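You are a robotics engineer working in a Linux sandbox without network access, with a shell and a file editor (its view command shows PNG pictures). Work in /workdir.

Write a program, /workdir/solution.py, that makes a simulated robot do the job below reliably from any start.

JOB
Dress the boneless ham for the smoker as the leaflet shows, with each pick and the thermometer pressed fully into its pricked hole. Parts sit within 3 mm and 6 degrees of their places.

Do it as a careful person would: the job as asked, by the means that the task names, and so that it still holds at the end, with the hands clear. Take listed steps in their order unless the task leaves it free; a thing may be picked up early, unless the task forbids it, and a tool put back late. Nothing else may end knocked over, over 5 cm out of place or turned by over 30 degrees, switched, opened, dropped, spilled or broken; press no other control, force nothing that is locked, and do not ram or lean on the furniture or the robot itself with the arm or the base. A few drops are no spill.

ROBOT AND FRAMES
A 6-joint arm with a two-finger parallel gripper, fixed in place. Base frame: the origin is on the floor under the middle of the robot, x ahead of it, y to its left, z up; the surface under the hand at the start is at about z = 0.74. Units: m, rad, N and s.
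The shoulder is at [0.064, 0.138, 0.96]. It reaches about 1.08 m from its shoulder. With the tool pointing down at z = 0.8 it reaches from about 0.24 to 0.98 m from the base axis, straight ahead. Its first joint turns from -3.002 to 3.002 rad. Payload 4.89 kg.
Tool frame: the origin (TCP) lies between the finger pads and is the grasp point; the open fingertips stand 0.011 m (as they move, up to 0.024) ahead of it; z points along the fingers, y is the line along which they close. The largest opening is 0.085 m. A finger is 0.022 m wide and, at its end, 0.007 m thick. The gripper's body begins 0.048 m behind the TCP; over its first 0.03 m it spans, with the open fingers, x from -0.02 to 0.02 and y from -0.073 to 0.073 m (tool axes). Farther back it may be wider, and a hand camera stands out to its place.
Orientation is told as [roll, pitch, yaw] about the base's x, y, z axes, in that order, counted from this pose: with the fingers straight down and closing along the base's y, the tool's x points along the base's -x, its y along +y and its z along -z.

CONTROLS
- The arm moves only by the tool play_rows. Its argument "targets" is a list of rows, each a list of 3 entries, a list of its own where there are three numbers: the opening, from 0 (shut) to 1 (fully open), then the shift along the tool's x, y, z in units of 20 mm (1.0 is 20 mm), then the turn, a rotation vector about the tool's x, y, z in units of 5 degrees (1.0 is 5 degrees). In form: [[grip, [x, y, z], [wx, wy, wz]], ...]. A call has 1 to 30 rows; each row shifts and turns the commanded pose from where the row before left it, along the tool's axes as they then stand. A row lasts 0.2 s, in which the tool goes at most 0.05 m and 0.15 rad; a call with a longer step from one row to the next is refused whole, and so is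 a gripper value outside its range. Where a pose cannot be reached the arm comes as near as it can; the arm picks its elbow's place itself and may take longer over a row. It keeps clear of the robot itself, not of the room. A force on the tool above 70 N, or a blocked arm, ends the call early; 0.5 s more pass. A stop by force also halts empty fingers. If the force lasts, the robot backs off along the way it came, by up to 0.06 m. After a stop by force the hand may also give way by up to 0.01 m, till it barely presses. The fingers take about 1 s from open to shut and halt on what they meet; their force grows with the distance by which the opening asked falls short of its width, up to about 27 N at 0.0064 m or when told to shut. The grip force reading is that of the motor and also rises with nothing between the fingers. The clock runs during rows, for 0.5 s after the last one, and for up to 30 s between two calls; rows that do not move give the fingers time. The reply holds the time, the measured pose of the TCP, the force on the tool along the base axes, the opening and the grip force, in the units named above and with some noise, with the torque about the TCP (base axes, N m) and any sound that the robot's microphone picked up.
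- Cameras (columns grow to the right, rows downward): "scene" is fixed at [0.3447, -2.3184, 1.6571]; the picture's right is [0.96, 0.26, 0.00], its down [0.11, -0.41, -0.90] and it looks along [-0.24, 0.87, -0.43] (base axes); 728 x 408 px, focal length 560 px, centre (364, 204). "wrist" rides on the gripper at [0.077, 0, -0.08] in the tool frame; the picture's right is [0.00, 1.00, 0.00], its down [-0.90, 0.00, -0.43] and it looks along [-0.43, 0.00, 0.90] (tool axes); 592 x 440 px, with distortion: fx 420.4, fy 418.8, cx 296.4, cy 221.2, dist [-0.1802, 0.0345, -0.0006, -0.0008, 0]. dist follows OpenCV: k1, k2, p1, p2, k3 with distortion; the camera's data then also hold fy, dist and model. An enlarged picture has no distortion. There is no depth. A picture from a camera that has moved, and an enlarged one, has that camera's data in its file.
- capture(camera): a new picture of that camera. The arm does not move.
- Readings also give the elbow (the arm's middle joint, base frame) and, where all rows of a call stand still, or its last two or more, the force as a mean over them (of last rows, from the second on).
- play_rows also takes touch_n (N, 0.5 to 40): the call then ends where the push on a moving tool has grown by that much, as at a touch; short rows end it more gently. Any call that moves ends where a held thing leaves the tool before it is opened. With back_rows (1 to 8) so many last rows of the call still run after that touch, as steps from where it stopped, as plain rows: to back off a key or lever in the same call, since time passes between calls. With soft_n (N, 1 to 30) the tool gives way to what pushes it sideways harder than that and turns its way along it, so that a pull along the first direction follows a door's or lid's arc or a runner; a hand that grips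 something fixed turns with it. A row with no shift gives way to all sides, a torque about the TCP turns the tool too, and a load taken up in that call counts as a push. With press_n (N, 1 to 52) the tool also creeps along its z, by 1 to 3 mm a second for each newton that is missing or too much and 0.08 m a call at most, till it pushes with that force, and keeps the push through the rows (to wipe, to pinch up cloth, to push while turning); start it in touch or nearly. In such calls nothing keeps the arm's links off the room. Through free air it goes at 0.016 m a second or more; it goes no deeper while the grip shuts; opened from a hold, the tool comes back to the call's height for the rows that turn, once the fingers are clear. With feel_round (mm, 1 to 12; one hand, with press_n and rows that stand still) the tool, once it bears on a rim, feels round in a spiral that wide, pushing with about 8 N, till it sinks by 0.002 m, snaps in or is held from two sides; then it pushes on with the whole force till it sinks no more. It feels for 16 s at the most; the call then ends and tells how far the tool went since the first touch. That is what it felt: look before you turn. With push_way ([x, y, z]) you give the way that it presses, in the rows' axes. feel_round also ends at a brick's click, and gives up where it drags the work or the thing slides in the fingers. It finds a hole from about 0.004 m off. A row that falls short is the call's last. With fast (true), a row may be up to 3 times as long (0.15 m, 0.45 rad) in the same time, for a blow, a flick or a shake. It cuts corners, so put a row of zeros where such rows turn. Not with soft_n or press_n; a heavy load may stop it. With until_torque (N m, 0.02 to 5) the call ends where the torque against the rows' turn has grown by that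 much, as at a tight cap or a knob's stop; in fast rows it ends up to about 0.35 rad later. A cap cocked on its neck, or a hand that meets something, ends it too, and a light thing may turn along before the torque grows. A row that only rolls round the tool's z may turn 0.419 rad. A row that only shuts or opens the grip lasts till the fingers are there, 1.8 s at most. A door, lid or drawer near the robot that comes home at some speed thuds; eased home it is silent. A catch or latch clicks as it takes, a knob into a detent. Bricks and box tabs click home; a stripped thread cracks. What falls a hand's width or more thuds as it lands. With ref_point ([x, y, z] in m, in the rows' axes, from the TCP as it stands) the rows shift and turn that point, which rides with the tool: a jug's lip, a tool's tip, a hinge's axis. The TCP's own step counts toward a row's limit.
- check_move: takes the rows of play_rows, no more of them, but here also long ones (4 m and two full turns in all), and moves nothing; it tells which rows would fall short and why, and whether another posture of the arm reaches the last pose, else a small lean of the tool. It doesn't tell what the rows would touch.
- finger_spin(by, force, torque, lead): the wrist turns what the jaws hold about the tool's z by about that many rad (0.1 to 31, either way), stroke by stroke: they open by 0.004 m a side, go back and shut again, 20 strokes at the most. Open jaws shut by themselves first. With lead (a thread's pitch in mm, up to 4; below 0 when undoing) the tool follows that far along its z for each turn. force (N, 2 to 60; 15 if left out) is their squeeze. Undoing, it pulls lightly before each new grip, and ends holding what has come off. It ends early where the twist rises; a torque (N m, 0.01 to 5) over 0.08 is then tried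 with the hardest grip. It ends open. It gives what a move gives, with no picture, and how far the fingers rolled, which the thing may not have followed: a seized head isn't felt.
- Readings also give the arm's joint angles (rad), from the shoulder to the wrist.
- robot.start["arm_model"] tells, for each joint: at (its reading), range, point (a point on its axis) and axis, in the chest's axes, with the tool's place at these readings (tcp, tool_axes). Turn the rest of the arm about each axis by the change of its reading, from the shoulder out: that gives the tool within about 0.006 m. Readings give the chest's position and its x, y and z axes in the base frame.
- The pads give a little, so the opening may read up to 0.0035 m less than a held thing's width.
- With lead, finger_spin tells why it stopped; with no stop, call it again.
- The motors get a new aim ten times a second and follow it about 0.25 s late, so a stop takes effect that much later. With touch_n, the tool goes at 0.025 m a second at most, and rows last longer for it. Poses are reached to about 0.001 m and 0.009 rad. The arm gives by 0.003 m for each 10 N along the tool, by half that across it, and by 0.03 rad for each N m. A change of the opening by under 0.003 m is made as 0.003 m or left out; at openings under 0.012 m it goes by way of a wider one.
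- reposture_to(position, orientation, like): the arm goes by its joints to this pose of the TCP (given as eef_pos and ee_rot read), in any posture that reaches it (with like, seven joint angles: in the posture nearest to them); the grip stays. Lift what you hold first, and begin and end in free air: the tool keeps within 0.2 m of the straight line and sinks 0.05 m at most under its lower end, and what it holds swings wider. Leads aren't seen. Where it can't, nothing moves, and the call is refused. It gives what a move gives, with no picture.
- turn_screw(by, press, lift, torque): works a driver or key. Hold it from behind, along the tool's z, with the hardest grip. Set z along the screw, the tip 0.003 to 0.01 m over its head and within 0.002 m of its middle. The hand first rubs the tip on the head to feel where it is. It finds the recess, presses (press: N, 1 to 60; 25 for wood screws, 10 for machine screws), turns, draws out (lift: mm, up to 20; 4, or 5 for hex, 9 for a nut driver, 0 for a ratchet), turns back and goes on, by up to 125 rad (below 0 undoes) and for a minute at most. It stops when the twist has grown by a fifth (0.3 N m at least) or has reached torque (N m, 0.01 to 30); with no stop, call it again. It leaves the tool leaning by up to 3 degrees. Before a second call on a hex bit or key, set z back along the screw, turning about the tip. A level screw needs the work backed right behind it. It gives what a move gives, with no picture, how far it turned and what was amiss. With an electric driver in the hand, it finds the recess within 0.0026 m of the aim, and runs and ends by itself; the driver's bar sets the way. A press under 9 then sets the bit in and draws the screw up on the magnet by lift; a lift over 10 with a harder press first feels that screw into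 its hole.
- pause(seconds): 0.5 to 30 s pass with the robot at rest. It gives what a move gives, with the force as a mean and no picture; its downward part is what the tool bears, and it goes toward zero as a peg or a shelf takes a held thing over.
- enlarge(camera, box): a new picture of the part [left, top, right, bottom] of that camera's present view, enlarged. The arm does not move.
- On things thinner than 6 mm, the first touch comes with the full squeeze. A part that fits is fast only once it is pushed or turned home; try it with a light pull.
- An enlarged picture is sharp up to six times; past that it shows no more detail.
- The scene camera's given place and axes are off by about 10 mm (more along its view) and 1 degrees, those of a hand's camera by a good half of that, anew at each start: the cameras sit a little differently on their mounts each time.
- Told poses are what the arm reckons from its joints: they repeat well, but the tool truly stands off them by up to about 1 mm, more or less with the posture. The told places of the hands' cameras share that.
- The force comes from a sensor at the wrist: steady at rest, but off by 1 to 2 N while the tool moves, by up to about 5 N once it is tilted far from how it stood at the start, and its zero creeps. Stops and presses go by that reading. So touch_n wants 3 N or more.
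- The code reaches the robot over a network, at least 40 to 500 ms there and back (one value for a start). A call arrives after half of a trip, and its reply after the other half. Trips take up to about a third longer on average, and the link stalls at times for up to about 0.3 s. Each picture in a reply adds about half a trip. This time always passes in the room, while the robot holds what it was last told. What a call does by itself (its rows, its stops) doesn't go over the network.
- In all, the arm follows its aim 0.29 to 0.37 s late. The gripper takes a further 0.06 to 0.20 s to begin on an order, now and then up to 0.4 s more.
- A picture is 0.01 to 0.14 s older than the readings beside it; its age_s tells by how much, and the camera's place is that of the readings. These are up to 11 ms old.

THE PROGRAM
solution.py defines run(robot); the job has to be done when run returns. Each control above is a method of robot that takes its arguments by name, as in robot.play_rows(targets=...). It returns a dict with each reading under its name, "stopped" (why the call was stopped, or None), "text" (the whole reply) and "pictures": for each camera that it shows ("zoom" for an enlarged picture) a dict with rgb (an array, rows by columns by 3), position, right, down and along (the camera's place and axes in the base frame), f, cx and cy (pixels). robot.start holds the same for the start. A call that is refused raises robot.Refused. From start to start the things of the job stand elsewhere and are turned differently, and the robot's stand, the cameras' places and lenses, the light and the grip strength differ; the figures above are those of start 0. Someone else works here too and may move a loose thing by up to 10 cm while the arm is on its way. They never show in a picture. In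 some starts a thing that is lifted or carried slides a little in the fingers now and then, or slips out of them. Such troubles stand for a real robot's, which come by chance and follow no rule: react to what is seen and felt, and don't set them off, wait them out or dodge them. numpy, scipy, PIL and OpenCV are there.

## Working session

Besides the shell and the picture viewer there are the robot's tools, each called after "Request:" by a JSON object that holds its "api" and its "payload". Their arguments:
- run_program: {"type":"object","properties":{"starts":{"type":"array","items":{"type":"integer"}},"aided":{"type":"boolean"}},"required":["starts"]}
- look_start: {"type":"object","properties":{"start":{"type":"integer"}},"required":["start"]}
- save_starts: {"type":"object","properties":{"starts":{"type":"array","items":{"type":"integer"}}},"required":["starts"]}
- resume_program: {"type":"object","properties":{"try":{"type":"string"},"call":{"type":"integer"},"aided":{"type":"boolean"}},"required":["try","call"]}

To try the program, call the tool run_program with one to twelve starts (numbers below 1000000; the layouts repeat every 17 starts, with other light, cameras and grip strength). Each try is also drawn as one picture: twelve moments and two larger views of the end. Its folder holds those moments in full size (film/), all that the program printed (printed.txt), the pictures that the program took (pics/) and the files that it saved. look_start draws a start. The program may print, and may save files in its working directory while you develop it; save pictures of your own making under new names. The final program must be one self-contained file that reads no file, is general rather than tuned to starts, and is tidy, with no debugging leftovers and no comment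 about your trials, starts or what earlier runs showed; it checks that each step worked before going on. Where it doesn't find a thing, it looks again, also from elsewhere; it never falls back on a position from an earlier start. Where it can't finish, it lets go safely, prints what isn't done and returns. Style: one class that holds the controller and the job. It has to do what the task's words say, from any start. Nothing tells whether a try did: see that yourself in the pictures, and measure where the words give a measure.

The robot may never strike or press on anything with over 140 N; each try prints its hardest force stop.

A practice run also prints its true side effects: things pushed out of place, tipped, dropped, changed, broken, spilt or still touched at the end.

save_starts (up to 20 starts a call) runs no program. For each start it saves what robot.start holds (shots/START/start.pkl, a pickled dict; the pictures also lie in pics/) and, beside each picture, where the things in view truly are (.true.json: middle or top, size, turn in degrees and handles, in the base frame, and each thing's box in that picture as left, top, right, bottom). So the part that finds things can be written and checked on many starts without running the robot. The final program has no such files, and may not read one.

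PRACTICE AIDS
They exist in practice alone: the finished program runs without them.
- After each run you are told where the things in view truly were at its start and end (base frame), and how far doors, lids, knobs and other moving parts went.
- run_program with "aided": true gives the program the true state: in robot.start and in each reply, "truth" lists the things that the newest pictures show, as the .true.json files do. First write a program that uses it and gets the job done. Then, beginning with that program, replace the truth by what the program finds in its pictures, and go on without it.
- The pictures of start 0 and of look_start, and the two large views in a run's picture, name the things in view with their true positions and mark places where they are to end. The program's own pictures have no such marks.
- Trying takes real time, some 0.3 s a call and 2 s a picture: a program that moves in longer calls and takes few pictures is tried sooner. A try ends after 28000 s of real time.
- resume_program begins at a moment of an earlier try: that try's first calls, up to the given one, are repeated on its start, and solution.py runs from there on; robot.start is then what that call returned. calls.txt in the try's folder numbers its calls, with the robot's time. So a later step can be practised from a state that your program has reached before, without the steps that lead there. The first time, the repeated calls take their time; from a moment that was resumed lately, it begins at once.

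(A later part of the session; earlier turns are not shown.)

```bash
cd /workdir; cat src/10_move.py
```

```text
    def __init__(self, robot):
        self.robot = robot
        self.rng = np.random.default_rng(0)
        self.read(robot.start)
        self.learn_arm(robot.start)
        self.aim, self.aim_axes, self.asked = self.at, self.axes, WIDEST
        self.mount, self.told_shift, self.lens_axes = np.zeros(6), np.zeros(3), np.eye(3)
        self.wood = None
        self.hands = {}
        self.solids = {}
        self.loose = []
        self.home = {}
        self.held = None
        self.setbacks = 0

    # ---------------------------------------------------------------- the arm and the hand

    def read(self, reply):
        self.at = np.array(reply["eef_pos"], float)
        self.axes = Rotation.from_euler("xyz", reply["ee_rot"]).as_matrix() @ TOOL_DOWN
        self.force = np.array(reply["ft_force"], float)
        self.opening = reply["grip_width"]
        self.squeeze = reply["finger_force"]
        self.stopped = reply["stopped"]
        self.snapped = "snap" in reply["text"]

    def learn_arm(self, start):
        """Takes the arm's link lengths and joint ranges from its model."""
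        model = start["arm_model"]
        point, axis = np.array(model["point"]), np.array(model["axis"])
        upper, fore = np.linalg.norm(np.cross(point[[3, 4]] - point[[1, 3]], axis[1]), axis=1)
        self.arm = Record(pivot=np.array(start["chest position"]) + point[0] @ np.array(start["chest axes"]),
                          offset=(point[5] - point[0]) @ axis[1], upper=upper, fore=fore,
                          wrist=abs((point[6] - point[5]) @ axis[5]), tool=(model["tcp"] - point[5]) @ axis[6],
                          most_roll=model["range"][6][1], most_bend=model["range"][3][1])

    def posture(self, at, way):
        """Where the arm's joints stand with the TCP at this place and the fingers pointing this way."""
        arm = self.arm
        wrist = at - arm.tool * way
        flat = wrist - arm.pivot
        radius = np.hypot(flat[..., 0], flat[..., 1])
        pan = np.arctan2(flat[..., 1], flat[..., 0]) - np.arcsin(np.minimum(arm.offset / radius, 1))
        ahead, side = heading(pan), heading(pan + np.pi / 2)
        link = unit(np.cross(way, side))
        knuckle = wrist - arm.wrist * link
        out, high = ((knuckle - arm.pivot) * ahead).sum(-1), (knuckle - arm.pivot)[..., 2]
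        span = np.hypot(out, high)
        bend = np.arccos(np.clip((span ** 2 - arm.upper ** 2 - arm.fore ** 2) / (2 * arm.upper * arm.fore), -1, 1))
        lift = np.arctan2(high, out) + np.arctan2(arm.fore * np.sin(bend), arm.upper + arm.fore * np.cos(bend))
        elbow, cuff = arm.pivot + arm.upper * heading(pan, -lift), knuckle - arm.offset * side
        return Record(joints=np.stack([wrist, knuckle, (knuckle + cuff) / 2, cuff, (3 * cuff + elbow) / 4], -2), link=link,
                      reachable=(radius > arm.offset + 0.08) & (out > 0.05) & (bend > 0.4)
                      & (bend < arm.most_bend - 0.15))

    def roll_of(self, at, axes):
        """The angle of the arm's last joint at these poses."""
        link = self.posture(at, axes[..., 2]).link
        return np.arctan2((link * axes[..., 1]).sum(-1), -(link * axes[..., 0]).sum(-1))

    def reachable(self, at, axes):
        """Which poses the arm can take, with its wrist clear of the fixed things."""
        posture = self.posture(at, axes[..., 2])
        good = posture.reachable & (np.abs(self.roll_of(at, axes)) < self.arm.most_roll - 0.08)
        for solid in self.solids.values():
            good &= gap_to(solid.planes, posture.joints).min(-1) > 75 * MM
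        return good

    def hand_model(self, opening):
        """The hand's blocks as planes, and points on them, sparse and dense."""
        key = round(opening / MM)
        if key not in self.hands:
            blocks = hand_blocks(key * MM)
            spacings = np.array([3] * 4 + [6] * 2 + [8] * 3 + [14, 9, 9, 9]) * MM
            sparse, dense = (np.vstack([block_skin(block, scale * spacing) for block, spacing in zip(blocks, spacings)])
                             for scale in (4, 1))
            self.hands[key] = Record(planes=[hull_planes(block) for block in blocks], sparse=sparse, dense=dense)
        return self.hands[key]

    def obstacles(self, loose=True):
        return [*self.solids.values(), *self.home.values(), *(self.loose if loose else [])]

    def clearance(self, at, axes, opening=None):
        """The least gap between anything known and the hand with what it holds, at each pose."""
        skin = self.hand_model(self.opening if opening is None else opening).dense
        if self.held and opening is None:
            skin = np.vstack([skin, part_skin(self.held)])
        return gaps_to(self.obstacles(), carried(at, axes, skin))

    def play(self, places, axes, **options):
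        """Takes the tool through these poses, one a row; tells whether it got to the end."""
        for first in range(0, len(places), 30):
            rows = []
            for at, now in zip(places[first:first + 30], axes[first:first + 30]):
                spin = Rotation.from_matrix(self.aim_axes.T @ now).as_rotvec()
                rows.append([float(self.asked / WIDEST), ((at - self.aim) @ self.aim_axes / (20 * MM)).tolist(),
                             (spin / (5 * DEG)).tolist()])
                self.aim, self.aim_axes = at, now
            self.read(self.robot.play_rows(targets=rows, **options))
            if self.stopped or np.linalg.norm(self.at - self.aim) > 3 * MM + 0.4 * MM * np.linalg.norm(self.force):
                self.aim, self.aim_axes = self.at, self.axes
                return False
        return True

    def settle(self):
        """Comes to rest in free air, and counts further moves from where the tool then is."""
        self.read(self.robot.pause(seconds=0.5))
        self.aim, self.aim_axes = self.at, self.axes

    def slide(self, at, axes=None, step=20 * MM, **options):
        """Moves the tool in a straight line."""
        spin = np.zeros(3) if axes is None else Rotation.from_matrix(self.aim_axes.T @ axes).as_rotvec()
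        count = int(max(np.linalg.norm(at - self.aim) / step, np.linalg.norm(spin) / 0.1)) + 1
        shares = np.arange(1, count + 1)[:, None] / count
        return self.play(self.aim + shares * (at - self.aim), self.aim_axes @ turn(shares * spin), **options)

        self.asked = float(np.clip(opening, 0, WIDEST))
        for _ in range(3):
            if self.play([self.aim] * 2, [self.aim_axes] * 2):
                return

    def swing(self, start, end):
        """Poses on an arc round the arm's foot, with the last joint turning within its range."""
        flat = np.array([start[0], end[0]]) - self.arm.pivot
        ends = np.c_[np.hypot(flat[:, 0], flat[:, 1]), np.arctan2(flat[:, 1], flat[:, 0]), flat[:, 2],
                     [self.roll_of(*start), self.roll_of(*end)], [start[1][:, 2], end[1][:, 2]]]

        def poses(shares):
            values = ends[0] + shares[:, None] * (ends[1] - ends[0])
            at = self.arm.pivot + values[:, :1] * heading(values[:, 1]) + values[:, 2:3] * UP
            way = unit(values[:, 4:])
            link = self.posture(at, way).link
            x = -np.cos(values[:, 3:4]) * link - np.sin(values[:, 3:4]) * np.cross(way, link)
            return at, np.stack([x, np.cross(way, x), way], -1)

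        fine = np.linspace(0, 1, 60)
        at, axes = poses(fine)
        spins = Rotation.from_matrix(axes[:-1].transpose(0, 2, 1) @ axes[1:]).magnitude()
        rows = np.r_[0, np.cumsum(np.maximum(np.linalg.norm(np.diff(at, axis=0), axis=1) / 0.04, spins / 0.12) + 1e-6)]
        return poses(np.interp(np.linspace(0, rows[-1], int(rows[-1]) + 2)[1:], rows, fine))

    def travel(self, at, axes):
        """Goes to a pose in free air: up, round and down, as high as it takes to stay clear."""
        wanted = self.clearance(np.array([self.aim, at]), np.array([self.aim_axes, axes])).min() - 3 * MM
        routes = []
        for rise in (0, 0.03, 0.06, 0.1, 0.15, 0.2):
            top = max(self.aim[2], at[2]) + rise
            places, turns = self.swing((np.r_[self.aim[:2], top], self.aim_axes), (np.r_[at[:2], top], axes))
            if self.posture(places, turns[..., 2]).reachable.all() or not routes:
                between = (places + np.vstack([np.r_[self.aim[:2], top], places[:-1]])) / 2
                gap = min(self.clearance(places, turns).min(), self.clearance(between, turns).min())
                routes.append((gap, top, places, turns))
                if gap >= wanted:
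                    break
        gap, top, places, turns = max(routes, key=lambda route: route[0])
        if gap < min(wanted, 5 * MM):
            raise Trouble("there is no clear way for the arm")
        if top > self.aim[2] + MM:
            self.move(np.r_[self.aim[:2], top], step=30 * MM)
        self.move_along(places, turns)
        if top > at[2] + MM:
            self.settle()
            self.move(at, axes, step=25 * MM)
        self.settle()

    def move_along(self, places, axes):
        if not self.play(places, axes) and (self.stopped or np.linalg.norm(self.at - places[-1]) > 15 * MM):
            raise Trouble(self.stopped or "the arm fell short")

    def move(self, at, axes=None, step=20 * MM):
        """A straight move that is not meant to meet anything."""
        if not self.slide(at, axes, step) and (self.stopped or np.linalg.norm(self.at - at) > 15 * MM):
            raise Trouble(self.stopped or "the arm fell short")
```

```bash
cd /workdir; cat src/20_see.py
```

```text
    # ---------------------------------------------------------------- pictures

    def make_view(self, picture):
        view = Record(rgb=picture["rgb"].astype(np.float32), told_at=np.array(picture["position"]),
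                      told_axes=Rotation.from_matrix(
                          np.array([picture[k] for k in ("right", "down", "along")]).T).as_matrix(),
                      focal=np.array([picture["f"], picture.get("fy", picture["f"])]),
                      centre=np.array([picture["cx"], picture["cy"]]) - 0.5,
                      dist=np.array(picture.get("dist", np.zeros(5))),
                      read_at=self.at, read_axes=self.axes, opening=self.opening, depth=None)
        self.place_view(view)
        return view

    def place_view(self, view):
        """Works out where the camera and the tool truly were for a picture."""
        told_at = view.told_at - self.told_shift
        view.at = told_at + view.told_axes @ self.mount[:3]
        view.axes = view.told_axes @ turn(self.mount[3:])
        view.tool_axes = view.told_axes @ self.lens_axes.T
        view.tool_at = told_at - view.tool_axes @ LENS

    @staticmethod
    def project(view, points):
        local = (points - view.at) @ view.axes
        depth = np.maximum(local[..., 2], 1e-3)
        x, y = np.clip(local[..., 0] / depth, -1.5, 1.5), np.clip(local[..., 1] / depth, -1.5, 1.5)
        k1, k2, p1, p2, _ = view.dist
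        r2 = x * x + y * y
        gain = 1 + r2 * (k1 + k2 * r2)
        bent = np.stack([x * gain + 2 * p1 * x * y + p2 * (r2 + 2 * x * x),
                         y * gain + 2 * p2 * x * y + p1 * (r2 + 2 * y * y)], -1)
        return bent * view.focal + view.centre, depth

    @staticmethod
    def rays(view, pixels):
        """Rays through pixels, scaled to a depth of one."""
        lens = np.array([[view.focal[0], 0, view.centre[0]], [0, view.focal[1], view.centre[1]], [0, 0, 1]])
        flat = cv2.undistortPointsIter(np.array(pixels, float).reshape(-1, 1, 2), lens, view.dist,
                                       None, None, (3, 15, 1e-6)).reshape(-1, 2)
        return np.c_[flat, np.ones(len(flat))] @ view.axes.T

    def on_level(self, view, pixels, height):
        rays = self.rays(view, pixels)
        return view.at + rays * ((height - view.at[2]) / np.minimum(rays[:, 2], -0.05))[:, None]

    @staticmethod
    def pick_up_pixels(image, pixels, outside=0.0):
        flat = pixels.reshape(-1, 2).astype(np.float32)
        padded = np.vstack([flat, np.zeros((-len(flat) % 512 or 512, 2), np.float32)]).reshape(-1, 512, 2)
        values = cv2.remap(image, padded, None, cv2.INTER_LINEAR, borderValue=(outside,) * 4)
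        return values.reshape(-1, *image.shape[2:])[:len(flat)].reshape(pixels.shape[:-1] + image.shape[2:])

    def sample(self, view, image, points):
        return self.pick_up_pixels(image, self.project(view, points)[0])

    def visible(self, view, points):
        """Which points are in the picture and hidden by neither the hand nor the fixed things."""
        pixels, depth = self.project(view, points)
        return depth < self.pick_up_pixels(view.depth, pixels) + 4 * MM

    def prepare(self, view):
        """Adds the expected depth and the colour maps, taken against the colour of the wood."""
        rows, columns = view.rgb.shape[:2]
        grid = np.stack(np.meshgrid(np.arange(columns // 3) * 3 + 1, np.arange(rows // 3) * 3 + 1), -1)
        rays = self.rays(view, grid).astype(np.float32)
        local, eye = rays @ view.tool_axes.astype(np.float32), (view.at - view.tool_at) @ view.tool_axes
        hand = np.min([ray_entry(p, eye, local) for p in self.hand_model(view.opening).planes[:9]], 0)
        hits = np.array([ray_entry(planes, view.at, rays) for planes in self.solids.values()])

        def spread(values, reach):
            small = cv2.erode(values.reshape(grid.shape[:2]).astype(np.float32), np.ones((reach, reach)))
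            return cv2.resize(small, (columns, rows), interpolation=cv2.INTER_NEAREST)

        view.depth = np.minimum(spread(np.minimum(hits.min(0), 3), 1), spread(np.minimum(hand, 3), 3))
        view.clear = spread(np.isinf(hand), 7)
        behind = np.array(list(self.solids))[hits.argmin(0)]
        view.off_leaflet = spread(behind != "leaflet", 5)
        view.off_ham = spread(behind != "ham", 3)
        smooth = cv2.GaussianBlur(view.rgb, (0, 0), 0.8)
        logs = np.log(smooth + 5)
        tint = logs[..., 1:] - logs[..., :1]
        if self.wood is None:
            self.wood = np.median(tint[(spread(behind == "board", 5) * view.clear) > 0], 0)
        green, blue = np.moveaxis(tint - self.wood, -1, 0)
        lit = np.clip(smooth[..., 0] / 40 - 0.2, 0, 1) * view.clear

        def ramp(values, low, high):
            return np.clip((values - low) / (high - low), 0, 1)

        view.pale = green
        view.maps = {"cherry": ramp(green, -0.55, -0.95) * lit,
                     "kumquat": ramp(blue, -0.35, -0.65) * ramp(green, -0.6, -0.45) * ramp(green, 0.06, -0.02)
                     * ramp(blue - 2 * green, -0.05, -0.25) * lit,
                     "ring": ramp(green, 0.03, 0.11) * ramp(blue - 2 * green, -0.15, -0.35) * lit,
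                     "thermometer": ramp(blue, 0.15, 0.55) * ramp(green, -0.02, 0.08) * lit}
        share = np.exp(self.wood).astype(np.float32)
        view.edges = np.dstack([smooth.mean(2), 3.5 * (smooth[..., 1] - share[0] * smooth[..., 0]),
                                1.5 * (smooth[..., 2] - share[1] * smooth[..., 0])])
        return view

    # ---------------------------------------------------------------- finding the fixed things

    def find_marks(self, view):
        """Pixels of dark holes with a white rim."""
        red, blue = (cv2.GaussianBlur(view.rgb[..., k], (0, 0), 0.6) for k in (0, 2))
        pit = cv2.GaussianBlur(red, (0, 0), 4) - cv2.GaussianBlur(red, (0, 0), 1.5)
        spots = np.argwhere((pit == cv2.dilate(pit, np.ones((9, 9)))) & (pit > 8))[:, ::-1]
        angle = np.linspace(0, 2 * np.pi, 12, endpoint=False)
        circle = np.c_[np.cos(angle), np.sin(angle)]
        sizes = np.array([2.4, 3, 3.8, 4.8, 6, 7.5, 9.5])
        rims = spots[:, None, None] + sizes[:, None, None] * circle
        rim = np.sort(self.pick_up_pixels(blue, rims), -1)[..., 1]
        beyond = np.median(self.pick_up_pixels(blue, 2 * rims - spots[:, None, None], 255), -1)
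        contrast = rim - np.maximum(beyond, blue[spots[:, 1], spots[:, 0]][:, None])
        marks = []
        for spot, by_size in zip(spots.astype(float), contrast):
            if by_size.max() < 16:
                continue
            size = sizes[by_size.argmax()]
            patch = box_corners([np.linspace(-size, size, 15)] * 2)
            patch = patch[np.linalg.norm(patch, axis=1) <= size]
            for _ in range(4):
                values = self.pick_up_pixels(red, spot + patch)
                weight = np.maximum(0.35 * values.min() + 0.65 * np.percentile(values, 80) - values, 0) + 1e-6
                spot = spot + weight @ patch / weight.sum()
            marks.append(spot)
        return np.reshape(marks, (-1, 2))

    def find_ham(self, view):
        """Matches the pattern of holes in a picture; sets the ham's rough place if it is there."""
        marks = self.find_marks(view)[:40]
        if len(marks) < 7:
            return False
        spots = self.on_level(view, marks, TABLE_HEIGHT + HAM_TOP)
        flat, pattern = spots[:, 0] + 1j * spots[:, 1], HAM_HOLES[:, 0] + 1j * HAM_HOLES[:, 1]
        best = (2.6, None, None)
        for middle, other in itertools.permutations(flat, 2):
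            spin = (other - middle) / pattern[1]
            if 0.88 < abs(spin) < 1.12:
                misses = np.abs(middle + spin * pattern[:, None] - flat).min(1)
                cost = np.minimum(misses / (15 * MM), 1).sum()
                best = min(best, (cost, middle, spin), key=lambda entry: entry[0])
        _, middle, spin = best
        if middle is None:
            return False
        yaw = np.angle(spin if (spin * 1j / middle).real > 0 else -spin)
        self.ham = Record(at=np.array([middle.real, middle.imag, TABLE_HEIGHT + HAM_TOP]), yaw=yaw)
        self.holes = self.ham.at + HAM_HOLES @ turn(UP * yaw).T
        return True

    def match_holes(self, view):
        """Pairs the marks in a picture with the ham's holes: (hole numbers, pixels)."""
        marks = self.find_marks(view)
        if len(marks) < 3:
            return np.zeros(0, int), marks[:0]
        apart = self.on_level(view, marks, self.ham.at[2])[None] - self.holes[:, None]
        shifts = [s for s in apart.reshape(-1, 3) if np.linalg.norm(s) < 40 * MM] or [np.zeros(3)]
        misses = min((np.linalg.norm(apart - s, axis=-1) for s in shifts),
                     key=lambda m: np.minimum(m.min(1), 12 * MM).sum())
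        numbers = np.flatnonzero(misses.min(1) < 12 * MM)
        return numbers, marks[misses.argmin(1)[numbers]]

    def calibrate(self, views):
        """Finds the camera's true mount and the ham's holes from several pictures of them."""
        self.lens_axes = Rotation.from_matrix([v.read_axes.T @ v.told_axes for v in views]).mean().as_matrix()
        self.told_shift = np.mean([v.told_at - v.read_at - v.read_axes @ LENS for v in views], 0)
        matches = [self.match_holes(view) for view in views]
        if sum(len(numbers) >= 5 for numbers, _ in matches) < 4:
            return False

        def misses(x):
            self.mount = x[:6]
            self.ham = Record(at=x[6:9], yaw=x[9])
            self.holes = self.ham.at + (HAM_HOLES + x[10:].reshape(-1, 3)) @ turn(UP * x[9]).T
            result = [x[:6] * 15, x[10:] * 500]
            for view, (numbers, pixels) in zip(views, matches):
                self.place_view(view)
                result.append((self.project(view, self.holes[numbers])[0] - pixels).ravel())
            return np.concatenate(result)

        start = np.r_[self.mount, self.ham.at, self.ham.yaw, np.zeros(HAM_HOLES.size)]
        fit = least_squares(misses, start, loss="soft_l1", f_scale=0.4, x_scale=MM)
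        self.table = fit.x[8] - HAM_TOP
        return np.median(np.abs(misses(fit.x)[6 + HAM_HOLES.size:])) < 0.4

    def placed(self, pose, points):
        """Points given in the axes of a thing on the table, for one or many poses (x, y, yaw)."""
        x, y, yaw = np.moveaxis(np.asarray(pose)[..., None, :], -1, 0)
        cos, sin = np.cos(yaw), np.sin(yaw)
        return np.stack([x + cos * points[:, 0] - sin * points[:, 1], y + sin * points[:, 0] + cos * points[:, 1],
                         self.table + points[:, 2] + 0 * x], -1)

    def find_board(self, views):
        """Finds the board by the dark holes in its racks."""
        pits = []
        for view in views:
            red = np.log(view.rgb[..., 0] + 10)
            pit = cv2.morphologyEx(cv2.GaussianBlur(red, (0, 0), 0.7), cv2.MORPH_BLACKHAT, np.ones((9, 9)))
            pits.append([cv2.GaussianBlur(np.minimum(pit, 0.8), (0, 0), blur) for blur in (2.5, 1)])

        def score(poses, sharp):
            points = self.placed(poses, RACK_HOLES)
            return np.sqrt(sum(self.sample(v, pit[sharp], points) for v, pit in zip(views, pits))).mean(-1)

        rough = max((climb(lambda poses: score(poses, 0), [*self.ham.at[:2], self.ham.yaw + flip],
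                           [12 * MM, 12 * MM, 1.5 * DEG], self.rng, 3000) for flip in (0, np.pi)),
                    key=lambda result: result[1])[0]
        self.board, quality = climb(lambda poses: score(poses, 1), rough, [MM, MM, 0.2 * DEG], self.rng)
        return quality

    def find_leaflet(self, views):
        """Finds the standing leaflet by the white margins at its foot and sides."""
        whites = []
        for view in views:
            logs = np.log(cv2.GaussianBlur(view.rgb, (0, 0), 1.2) + 5)
            white = np.clip((logs[..., 2] - logs[..., 0] + 0.65) / 0.3, 0, 1) * np.clip(logs[..., 2] - 3.6, 0, 1)
            whites.append(white.astype(np.float32))

        def border(inset):
            foot = [[x, inset] for x in np.linspace(-0.19, 0.19, 14)]
            sides = [[side * (LEAFLET[0] / 2 - inset), y] for side in (1, -1) for y in np.linspace(0.02, 0.12, 6)]
            x, up = np.array(foot + sides).T
            return np.c_[x, up * np.cos(LEAFLET[2]), up * np.sin(LEAFLET[2])]

        def score(poses, inset):
            inner, outer = self.placed(poses, border(inset)), self.placed(poses, border(-inset))
            return sum(np.maximum(self.sample(v, white, inner) - self.pick_up_pixels(
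                white, self.project(v, outer)[0], 1.0), 0) for v, white in zip(views, whites)).mean(-1)

        start = [*(self.ham.at + 0.19 * heading(self.ham.yaw + np.pi / 2))[:2], self.ham.yaw]
        rough, _ = climb(lambda poses: score(poses, 8 * MM), start, [0.05, 0.05, 7 * DEG], self.rng, 5000)
        self.leaflet, quality = climb(lambda poses: score(poses, 2 * MM), rough, [4 * MM, 4 * MM, DEG], self.rng)
        return quality

    def model_fixed_things(self):
        angle = np.linspace(0, 2 * np.pi, 20, endpoint=False)
        oval = np.c_[np.cos(angle), np.sin(angle)]
        oval = np.sign(oval) * np.abs(oval) ** 0.77
        ham = np.vstack([np.c_[oval * size, np.full(len(oval), z)] for size, z in
                         [((122, 98), 10), ((133, 108), 57), ((127, 103), 88), ((114, 92), 102)]]) * MM
        width, length, lean = LEAFLET
        leaflet = np.array([[side * width / 2, y, z] for side in (1, -1) for y, z in
                            [(0, 0), (length * np.cos(lean), length * np.sin(lean)), (length * np.cos(lean), 0)]])
        corners = {"table": self.placed(self.board, box_corners([(-2, 2), (-2, 2), (-0.3, 0)])),
                   "ham": self.placed([*self.ham.at[:2], self.ham.yaw], ham),
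                   "leaflet": self.placed(self.leaflet, leaflet)}
        for name, spans in zip(("board", "inner rack", "outer rack", "block"), BOARD_BOXES):
            corners[name] = self.placed(self.board, box_corners(spans))
        self.solids = {name: hull_planes(points) for name, points in corners.items()}

    # ---------------------------------------------------------------- finding the parts

    def patch_score(self, views, kind, centres):
        """How much the pictures show the colour of a part's head round each centre, and not beyond."""
        inner, outer, hole = {"ring": (24, 43, 6), "cherry": (7.5, 16, None), "kumquat": (7, 19, None),
                              "thermometer": (4, 30, None)}[kind]
        angle = np.linspace(0, 2 * np.pi, 12, endpoint=False)[:, None]
        total, weight = np.zeros(len(centres)), np.zeros(len(centres))
        for view in views:
            one, two = (EX, EY) if hole else across(unit(centres.mean(0) - view.at))
            circle = (np.cos(angle) * one + np.sin(angle) * two) * MM
            shown = self.visible(view, centres[:, None] + inner * circle + 4 * MM * UP)
            inside = self.sample(view, view.maps[kind], centres[:, None] + inner * circle)
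            beyond = self.sample(view, view.maps[kind], centres[:, None] + outer * circle).mean(1)
            if hole:
                beyond = beyond + 0.5 * self.sample(view, view.maps[kind], centres[:, None] + hole * circle).mean(1)
            total += (inside * shown).sum(1) / 12 - 0.7 * beyond * shown.mean(1)
            weight += shown.mean(1)
        return total / (weight + 0.35)

    def find_heads(self, views, kind):
        """Likely centres of ring tops, fruit or dials, best first."""
        size = {"ring": 35, "thermometer": 8}.get(kind, 10) * MM
        heights = self.table + np.arange(6, 200, 2) * MM

        def score(centres):
            return self.patch_score(views, kind, centres) - self.unlikeliness(kind, centres)

        found = []
        for view in views:
            radius = size * view.focal[0] / (view.at[2] - self.table)
            blobs = cv2.GaussianBlur(view.maps[kind] * view.off_leaflet, (0, 0), radius * (0.75 if kind == "ring" else 0.5))
            peaks = np.argwhere((blobs == cv2.dilate(blobs, np.ones((int(radius) | 1,) * 2))) & (blobs > 0.2))
            for ray in self.rays(view, peaks[:, ::-1]) if len(peaks) else []:
                centres = view.at + ray * ((heights - view.at[2]) / min(ray[2], -0.05))[:, None]
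                centres = centres[self.unlikeliness(kind, centres) < 1]
                if len(centres) and not any(np.linalg.norm(centres - at, axis=1).min() < size / 2 and value > 0.6
                                            for at, value in found):
                    scores = score(centres)
                    if scores.max() > 0.15:
                        found.append(climb(score, centres[scores.argmax()], [size / 4] * 3, self.rng, 100, 4))
        heads = []
        for at, value in sorted(found, key=lambda entry: -entry[1]):
            if value > 0.3 and all(np.linalg.norm(at - other) > 1.6 * size for other, _ in heads):
                heads.append((at, value))
        return heads

    def all_holes(self):
        return np.vstack([self.holes, self.placed(self.board, RACK_HOLES)])

    def unlikeliness(self, kind, centres):
        """Zero for heads that rest on something or stand over a hole, one where none can be."""
        least, usual = {"ring": (8, 13), "thermometer": (5, 23)}.get(kind, (7, 12))
        local = (centres - [*self.board[:2], self.table]) @ turn(UP * self.board[2])
        gap = np.min([gap_to(planes, centres) for planes in self.solids.values()], 0) / MM
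        floating = np.clip((gap - usual) * 0.015, 0, 0.4)
        if kind != "ring":
            floating *= np.linalg.norm(centres[:, None, :2] - self.all_holes()[:, :2], axis=-1).min(1) > 7 * MM
        possible = ((np.abs(local[:, 0]) < 0.7) & (local[:, 1] > -0.255) & (local[:, 1] < 0.3) & (gap > least)
                    & (gap < usual + 60))
        return np.where(possible, floating, 1.0)

    def shaft_score(self, views, kind, centres, axes):
        """How well pale stripes in the pictures fit the knob and stick, or the dial, stem and probe."""
        stations = np.array([(along, radius) for form, low, high, radius, _ in SHAPES[kind] if form != "ball"
                             for along in np.arange(low + 3 * MM, high - 2 * MM, 4 * MM)])
        spine = centres[:, None] + stations[:, :1] * axes[:, None]
        total, weight = np.zeros(spine.shape[:2]), np.zeros(spine.shape[:2])
        for view in views:
            side = unit(np.cross(axes, centres - view.at))[:, None]
            shown = self.visible(view, spine)
            steps = [self.sample(view, view.pale, spine + way * side * stations[:, 1:] * 0.4)
                     - self.sample(view, view.pale, spine + way * side * (stations[:, 1:] + 2.5 * MM))
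                     for way in (1, -1)]
            total += shown * np.clip((np.minimum(*steps) + 0.25 * sum(steps)) / 0.15, -0.5, 1)
            weight += shown
        return (total / (weight + 0.5)).mean(1)

    def fit_edges(self, views, part, reach=2.5 * MM, hold=None):
        """Moves a part's model onto its edges in the pictures; notes the share that each piece shows."""
        start = Record(at=part.at, axis=part.axis)
        stiff = np.array([1 / (10 * MM)] * 3 + [1 / (15 * DEG)] * 2) if hold is None else None
        for span in np.r_[reach, reach, reach * 0.6, reach * 0.6, [1.0 * MM] * 3]:
            first, second = across(part.axis)
            rows, misses, weights, pieces = [], [], [], []
            for view in views:
                points, normals, piece = part_outline(part, view.at)
                shown = self.visible(view, points + span * normals) & self.visible(view, points - span * normals)
                if shown.sum() < 8:
                    continue
                points, normals, piece = points[shown], normals[shown], piece[shown]
                pixel = self.project(view, part.at)[1] / view.focal[0]
                width = max(span, 2 * pixel)
                offsets = np.arange(-int(width / pixel * 2) - 1, int(width / pixel * 2) + 2) * pixel / 2
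                colours = self.sample(view, view.edges, points[:, None] + offsets[:, None] * normals[:, None])
                slope = np.linalg.norm(colours[:, 2:] - colours[:, :-2], axis=-1) / (colours[..., 0].mean(1, keepdims=True) + 25)
                offsets = offsets[1:-1]
                peak = (slope[:, 1:-1] >= slope[:, :-2]) & (slope[:, 1:-1] >= slope[:, 2:])
                best = (peak * np.sqrt(slope[:, 1:-1]) * np.exp(-0.7 * (offsets[1:-1] / width) ** 2)).argmax(1) + 1
                before, top, after = (slope[np.arange(len(best)), best + k] for k in (-1, 0, 1))
                miss = offsets[best] + np.clip((after - before) / (4 * top - 2 * after - 2 * before + 1e-9), -1, 1) * pixel / 2
                lever = np.cross(points - part.at, normals)
                rows.append(np.c_[normals, lever @ first, lever @ second] / (pixel + 0.2 * MM))
                misses.append(miss / (pixel + 0.2 * MM))
                weights.append(np.clip(top / 0.06 - 0.3, 0, 1) * peak.any(1))
                pieces.append(piece)
            if not rows:
                part.shown, part.match = 0, np.zeros(len(SHAPES[part.kind]))
                return part
            rows, misses, weights, pieces = (np.concatenate(x) for x in (rows, misses, weights, pieces))
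            back = np.cross(part.axis, start.axis)
            prior = np.diag(stiff ** 2) if hold is None else hold(first, second)
            pull = prior @ np.r_[start.at - part.at, back @ first, back @ second]
            step = np.zeros(5)
            for scale in (span / MM * 1.2, span / MM * 0.7, span / MM * 0.5):
                trust = weights / (1 + ((misses - rows @ step) / scale) ** 2) ** 2
                step = np.linalg.solve(rows.T * trust @ rows + prior, rows.T * trust @ misses + pull)
            part.at, part.axis = part.at + step[:3], turn(step[3] * first + step[4] * second) @ part.axis
        good = weights * (np.abs(misses - rows @ step) < 0.8)
        part.shown = len(good)
        part.match = np.array([good[pieces == n].sum() / ((pieces == n).sum() + 3) for n in range(len(SHAPES[part.kind]))])
        part.quality = good.mean()
        return part

    def fit_part(self, views, kind, centre):
        """The pose of the part whose head is near this centre."""
        views = [view for view in views if self.visible(view, centre[None] + [[0, 0, 0.008], [0.02, 0, 0.008], [-0.02, 0, 0.008], [0, 0.02, 0.008], [0, -0.02, 0.008]]).any()]
        guesses = []
        if kind == "ring":
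            guesses = [(centre - 6 * MM * UP, -UP)]
            guesses += [(centre - 6 * MM * UP, heading(self.board[2] + k * np.pi / 2, 72 * DEG)) for k in range(4)]
        else:
            yaw, dip = box_corners([np.arange(0, 360, 3) * DEG, np.arange(-27, 40, 6) * DEG]).T
            scores = self.shaft_score(views, kind, np.tile(centre, (len(yaw), 1)), heading(yaw, dip))
            slack = (5 if kind == "thermometer" else 1) * MM
            for _ in range(3 if kind == "thermometer" else 2):
                best = scores.argmax()
                pose, _ = climb(lambda x: self.shaft_score(views, kind, x[:, :3], heading(x[:, 3], x[:, 4])),
                                [*centre, yaw[best], dip[best]], [slack] * 3 + [4 * DEG, 5 * DEG], self.rng,
                                500 if kind == "thermometer" else 150, 6 if kind == "thermometer" else 3)
                guesses.append((pose[:3] if kind == "thermometer" else centre, heading(*pose[3:])))
                scores[np.cos(yaw - yaw[best]) > 0.94] = -1
            for hole in self.all_holes():
                if np.linalg.norm((centre - hole)[:2]) < 6 * MM + 2 * slack and centre[2] > hole[2]:
                    guesses.append((np.r_[hole[:2], centre[2]], -UP))
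        fits = [self.fit_edges(views, Record(kind=kind, at=at, axis=axis, quality=0.0)) for at, axis in guesses]
        for part in fits:
            part.merit = part.quality
            if kind != "ring":
                upright = part.axis[2] < -0.95
                part.merit += 0.35 if upright else 0.5 * self.shaft_score(views, kind, part.at[None], part.axis[None])[0]
        return max(fits, key=lambda part: part.merit)
```

```bash
cd /workdir; cat dev_common.py; echo ------; cat t5.py; echo ------; cat show.py; echo -----; cat m.py; echo ----; cat exp3.py; echo; cat t6.py | head -60
```

```text
import pickle, time
np.set_printoptions(precision=1,suppress=True,linewidth=200)
LOG=[]
def print(*a): LOG.append(' '.join(str(x) for x in a))
class Dev(HamDresser):
    def travel(s,at,axes,height=1.0):
        top=max(height,min(s.at[2],at[2]))
        if s.at[2]<top: s.slide(np.r_[s.aim[:2],top],step=0.04)
        s.play(*s.swing((s.aim,s.aim_axes),(np.r_[at[:2],max(top,at[2])],axes)))
        s.slide(at,axes,step=0.03)
    def shot(s,box=None):
        s.read(s.robot.pause(seconds=0.5))
        o=s.robot.capture(camera='wrist') if box is None else s.robot.enlarge(camera='wrist',box=box)
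        pic=list(o['pictures'].values())[0]
        s.truth=o.get('truth') or []
        if not hasattr(s,'log'): s.log=[]; s.seen={}
        for t in s.truth: s.seen[tuple(t['centre'])]=t
        s.log.append(dict(pic=pic,p=s.at.copy(),R=s.axes.copy(),truth=o.get('truth'),w=s.opening))
        return s.make_view(pic)
    def look(s,eye,yaw,pitch=25.4):
        R=hand_axes(yaw*DEG,pitch*DEG); s.travel(np.array(eye)-R@LENS,R); return s.shot()
    def P(s,u,v,z): return np.r_[s.ham.at[:2],0]+turn(UP*s.ham.yaw)@[u,v,z]
    def begin(s):
        V=[s.look([0.45,0.45,1.27],45)]; assert s.find_ham(V[0])
        for u,v,z,y,p in [(0,.03,1.08,45,25.4),(.04,-.02,1.08,135,10),(-.04,-.02,1.08,-45,10),(0,-.16,1.05,45,-20)]+[(u,v,1.17,45,25.4) for u,v in [(-0.28,-0.04),(0.10,0.05),(0.2275,-0.04),(0.40,0.0)]]:
            V.append(s.look(s.P(u,v,z),y,p))
        assert s.calibrate(V)
        for v in V: s.place_view(v)
        s.find_board(V[5:]); s.find_leaflet(V[5:]); s.model_fixed_things()
        for v in [V[5]]+V: s.prepare(v)
        s.V=V
    def close(s,kind,c):
        Y=turn(UP*s.ham.yaw)
        W=[s.prepare(s.look(c+Y@[0,0.04,0.27],45)),s.prepare(s.look(c+Y@[0,-0.10,0.23],45,-5))]
        H=s.find_heads(W+s.V[5:],kind); at=min(H,key=lambda h:np.linalg.norm(h[0]-c))[0]
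        p=s.fit_part(W+s.V[5:],kind,at); print(kind,'fit',p.at*1000,p.axis.round(2).tolist(),round(p.merit,2),'truth',c*1000)
        return p
    def say(s,*a): print(*a,'err',(s.at-s.aim)*1000,'F',s.force,'w',round(s.opening*1000,1),'ff',s.reply['finger_force'])
    def save(s): pickle.dump(s.log,open('log.pkl','wb')); open('log.txt','w').write('\n'.join(LOG)+'\n')
    def clr(s,at,R,w):
        P=np.vstack([block_skin(b,0.004) for b in hand_blocks(w)])@R.T+at
        return min(gap_to(pl,P).min() for pl in s.solids.values())
    def easy(s,kind,tilt,n=1):
        best=[]
        for at,_ in s.find_heads(s.V[5:],kind)[:4]:
            p=s.fit_part(s.V[5:],kind,at); R=hand_axes(np.arctan2(p.axis[1],p.axis[0])+np.pi,tilt)
            if abs(p.axis[2])<0.5 and s.posture(p.at,R[:,2]).reachable and abs(s.roll_of(p.at,R))<3: best.append((s.clr(p.at+UP*0.03,R,0.04),p))
        best.sort(key=lambda e:-e[0]); print([round(b[0]*1000) for b in best])
        return best[0][1]
    def read(s,reply):
        s.reply=reply; HamDresser.read(s,reply)
        if s.stopped: print('STOP',s.stopped[:60])
        elif hasattr(s,'aim') and np.linalg.norm(s.at-s.aim)>0.01: print('SHORT',(s.at-s.aim)*1000)
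        for l in reply['text'].split('\n'):
            if 'heard' in l: print('   !!',l,'t',reply['time_s'])
------
import sys; from solution import *
import builtins; print=builtins.print
from m import mont
def load(run,nc=9):
    L=pickle.load(open(f'runs/{run}/log.pkl','rb')); S=pickle.load(open('shots/1/start.pkl','rb'))
    h=Dev(Record(start=S)); V=[]
    for e in L:
        h.at,h.axes,h.opening=e['p'],e['R'],e.get('w') or 0.0; V.append(h.make_view(e['pic']))
    h.find_ham(V[0]); h.calibrate(V[:nc]); [h.place_view(v) for v in V]; h.find_board(V[5:nc]); h.find_leaflet(V[5:nc]); h.model_fixed_things(); h.prepare(V[5])
    return h,L,V
def draw(h,view,parts,box,scale=3):
    im=cv2.resize(view.rgb.astype(np.uint8),None,fx=scale,fy=scale,interpolation=cv2.INTER_CUBIC)
    for p,col in zip(parts,[(0,255,255),(255,0,255)]*9):
        P,_,_=part_outline(p,view.at)
        for u in (h.project(view,P)[0]+0.5)*scale: cv2.circle(im,(int(u[0]),int(u[1])),1,col,-1)
        u=(h.project(view,p.at+p.axis*SHAPES[p.kind][-1][2])[0]+0.5)*scale; cv2.circle(im,(int(u[0]),int(u[1])),3,col,1)
    x0,y0,x1,y1=[int(b*scale) for b in box]
    return im[max(y0,0):y1,max(x0,0):x1]
if __name__=='__main__':
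    h,L,V=load('008_start11'); ims=[]
    print(h.mount*1000)
    for i,kind in [(14,'cherry'),(18,'cherry'),(24,'kumquat'),(28,'kumquat')]:
        v=V[i]; t=[t for t in L[i]['truth'] if kind in t['name'] and np.linalg.norm(t['centre']-v.tool_at)<0.05][0]
        ax=heading(np.arctan2(v.tool_axes[1,0],v.tool_axes[0,0]),(90-t['tilt'])*DEG)
        p=Record(kind=kind,at=t['centre']-ax*0.01,axis=ax); print((p.at-v.tool_at)@v.tool_axes*1000,(v.at-v.tool_at)@v.tool_axes*1000,(v.tool_at-L[i]['p'])*1000)
        ims.append(draw(h,v,[p],(220,100,380,400),2.6))
    mont(ims,4,'tmp/a.png')
------
import sys,pickle
from m import mont
L=pickle.load(open(f'runs/{sys.argv[1]}/log.pkl','rb'))
idx=eval(sys.argv[2]); cols=int(sys.argv[3]) if len(sys.argv)>3 else 4; sc=float(sys.argv[4]) if len(sys.argv)>4 else 0.6
idx=[i for i in idx if i<len(L)]
print(len(L)); mont([L[i]['pic']['rgb'] for i in idx],cols,'tmp/a.png',sc,idx)
-----
import sys, pickle, numpy as np, cv2
from PIL import Image
def mont(ims,cols,out,scale=1.0,labels=None):
    h=max(i.shape[0] for i in ims); w=max(i.shape[1] for i in ims)
    L=[]
    for k,i in enumerate(ims):
        z=np.zeros((h,w,3),np.uint8); z[:i.shape[0],:i.shape[1]]=i
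        cv2.putText(z,str(labels[k] if labels else k),(4,20),0,0.6,(0,255,255),2); L.append(z)
    while len(L)%cols: L.append(L[0]*0)
    M=np.vstack([np.hstack(L[i:i+cols]) for i in range(0,len(L),cols)])
    if scale!=1: M=cv2.resize(M,None,fx=scale,fy=scale,interpolation=cv2.INTER_AREA if scale<1 else cv2.INTER_CUBIC)
    Image.fromarray(M).save(out)
----
def run(robot):
    s=Dev(robot)
    try: job(s)
    finally: s.save()
def job(s):
    import builtins
    key=np.array(s.at)
    FM=min(TAB,key=lambda e:np.linalg.norm(np.array(e[0])-key))[1]
    print('FMAX',FM)
    s.begin()
    T=list(s.seen.values())
    stand=[t for t in T if 'cherry' in t['name'] and t['tilt']<20]
    def zz(): s.shot(); return [t['centre'][2] for t in s.truth if 'cherry' in t['name'] and t['centre'][2]>0.83]
    c=np.array(stand[0]['centre']); H=s.all_holes(); h=H[np.linalg.norm((H-c)[:,:2],axis=1).argmin()]
    head=c+UP*0.010
    R=hand_axes(s.board[2]+np.pi/2); at=np.r_[h[:2],head[2]+0.016+finger_reach(0.012)]
    s.set_grip(0.03); s.travel(at+UP*0.04,R); s.slide(at); s.set_grip(0.009); s.set_grip(0.009); s.say('shut')
    s.slide(s.aim+UP*0.1)
    tip=head[2]-0.046-at[2]
    g=np.r_[s.holes[1][:2],0.842]-UP*tip
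    s.travel(g+UP*0.02,R); s.slide(g+UP*0.003); s.aim=s.at; s.slide(g+UP*0.003); s.slide(g-UP*0.02,touch_n=5); s.say('in')
    s.set_grip(0.03); s.slide(s.aim+UP*0.03); print('released z',zz(),'holes z',s.holes[1][2])
    s.set_grip(0)
    top=np.r_[g[:2],0.842+0.036+finger_reach(0)]
    if FM:
        s.slide(top+UP*0.006)
        out=[]
        for k in range(30):
            s.slide(s.aim-UP*0.001); out.append(f'{(top-s.at)[2]*1000:.1f}:{s.force[2]:.1f}')
            if s.force[2]>FM-1.2: break
        print(*out)
        s.slide(top+UP*0.03); print('pressed z',zz())
    s.set_grip(0.03); s.slide(g-UP*0.036); s.set_grip(0.009); s.set_grip(0.009); s.say('regrip')
    out=[]
    for k in range(6):
        s.slide(s.aim+UP*0.0015); out.append(f'{(g-s.at)[2]*1000:.1f}:{s.force[2]:.1f}')
    print('pull',*out,zz())
    s.set_grip(0.03); s.slide(s.aim+UP*0.06); print('end z',zz())
TAB=[([0.4212, 0.2081, 1.0834], 0), ([0.2321, 0.4509, 1.0329], 7), ([0.3347, 0.464, 1.0468], 11), ([0.2299, 0.4608, 1.0508], 15), ([0.4402, 0.2503, 1.086], 19), ([0.4363, 0.3533, 1.0667], 28)]

from t5 import *
ims=[]
for n,s in enumerate([1,2,4,5,8,9,10,11,13,14]):
    h,L,V=load(f'007_start{s}',13); h.wood=None; h.prepare(V[9]); [h.prepare(v) for v in V]
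    T=list({tuple(t['centre']):t for e in L for t in e['truth']}.values())
    P=pickle.load(open(f'tmp/parts{s}.pkl','rb'))
    def tint(v,pts):
        pts=pts[h.visible(v,pts)]
        l=np.log(h.sample(v,cv2.GaussianBlur(v.rgb,(0,0),0.8),pts)+5) if len(pts) else np.zeros((0,3)); return l[:,1:]-l[:,:1]-h.wood
    D={k:[] for k in ['wood','ham','rack','ringtop','ringside','kumquat','cherry']}
    rng=np.random.default_rng(0)
    for v in V[5:]:
        D['wood'].append(tint(v,h.placed(h.board,np.c_[rng.uniform(-.5,.5,150),rng.choice([-.24,-.2,.16,.13],150),np.zeros(150)])))
        D['ham'].append(tint(v,h.placed(h.board,np.c_[rng.uniform(-.11,.11,100),rng.uniform(-.08,.1,100),np.full(100,.102)])))
        D['rack'].append(tint(v,h.placed(h.board,np.c_[rng.uniform(.185,.27,60),rng.uniform(-.1,.1,60),np.full(60,.052)])))
        for t in T:
            c=np.array(t['centre']); a=rng.uniform(0,7,20)
            if 'ring' in t['name'] and t['tilt']==0:
                D['ringtop'].append(tint(v,c+UP*0.006+heading(a)*0.025))
                d=heading(a); d=d[(d@unit(v.at-c))>0.35]; D['ringside'].append(tint(v,c+d*0.035))
            for k in ('kumquat','cherry'):
                if k in t['name']:
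                    p=min([p for p in P if p.kind==k],key=lambda p:np.linalg.norm(p.at-c))
                    if np.linalg.norm(p.at+p.axis*.01-c)<0.004:
                        e1,e2=across(unit(v.at-p.at)); D[k].append(tint(v,p.at+unit(v.at-p.at)*0.008+(np.cos(a)[:,None]*e1+np.sin(a)[:,None]*e2)*np.sqrt(rng.uniform(0,1,20))[:,None]*0.008))
    im=np.full((380,340,3),255,np.uint8); X=lambda g:int((g+1.2)*200); Y=lambda b:int((0.8-b)*125)
    for g in (-1,-.75,-.5,-.25,0,.25): cv2.line(im,(X(g),0),(X(g),380),(150,150,255) if g==0 else (220,220,220))
    for b in (-2,-1.5,-1,-.5,0,.5): cv2.line(im,(0,Y(b)),(340,Y(b)),(150,150,255) if b==0 else (220,220,220))
    for (k,d),col in zip(D.items(),[(140,140,140),(140,70,30),(0,0,0),(0,160,0),(0,170,255),(255,140,0),(255,0,90)]):
        for g,b in np.vstack(d): cv2.circle(im,(X(g),Y(b)),1,col,-1)
    ims.append(im)
mont(ims,5,'tmp/a.png',1,[1,2,4,5,8,9,10,11,13,14])
```

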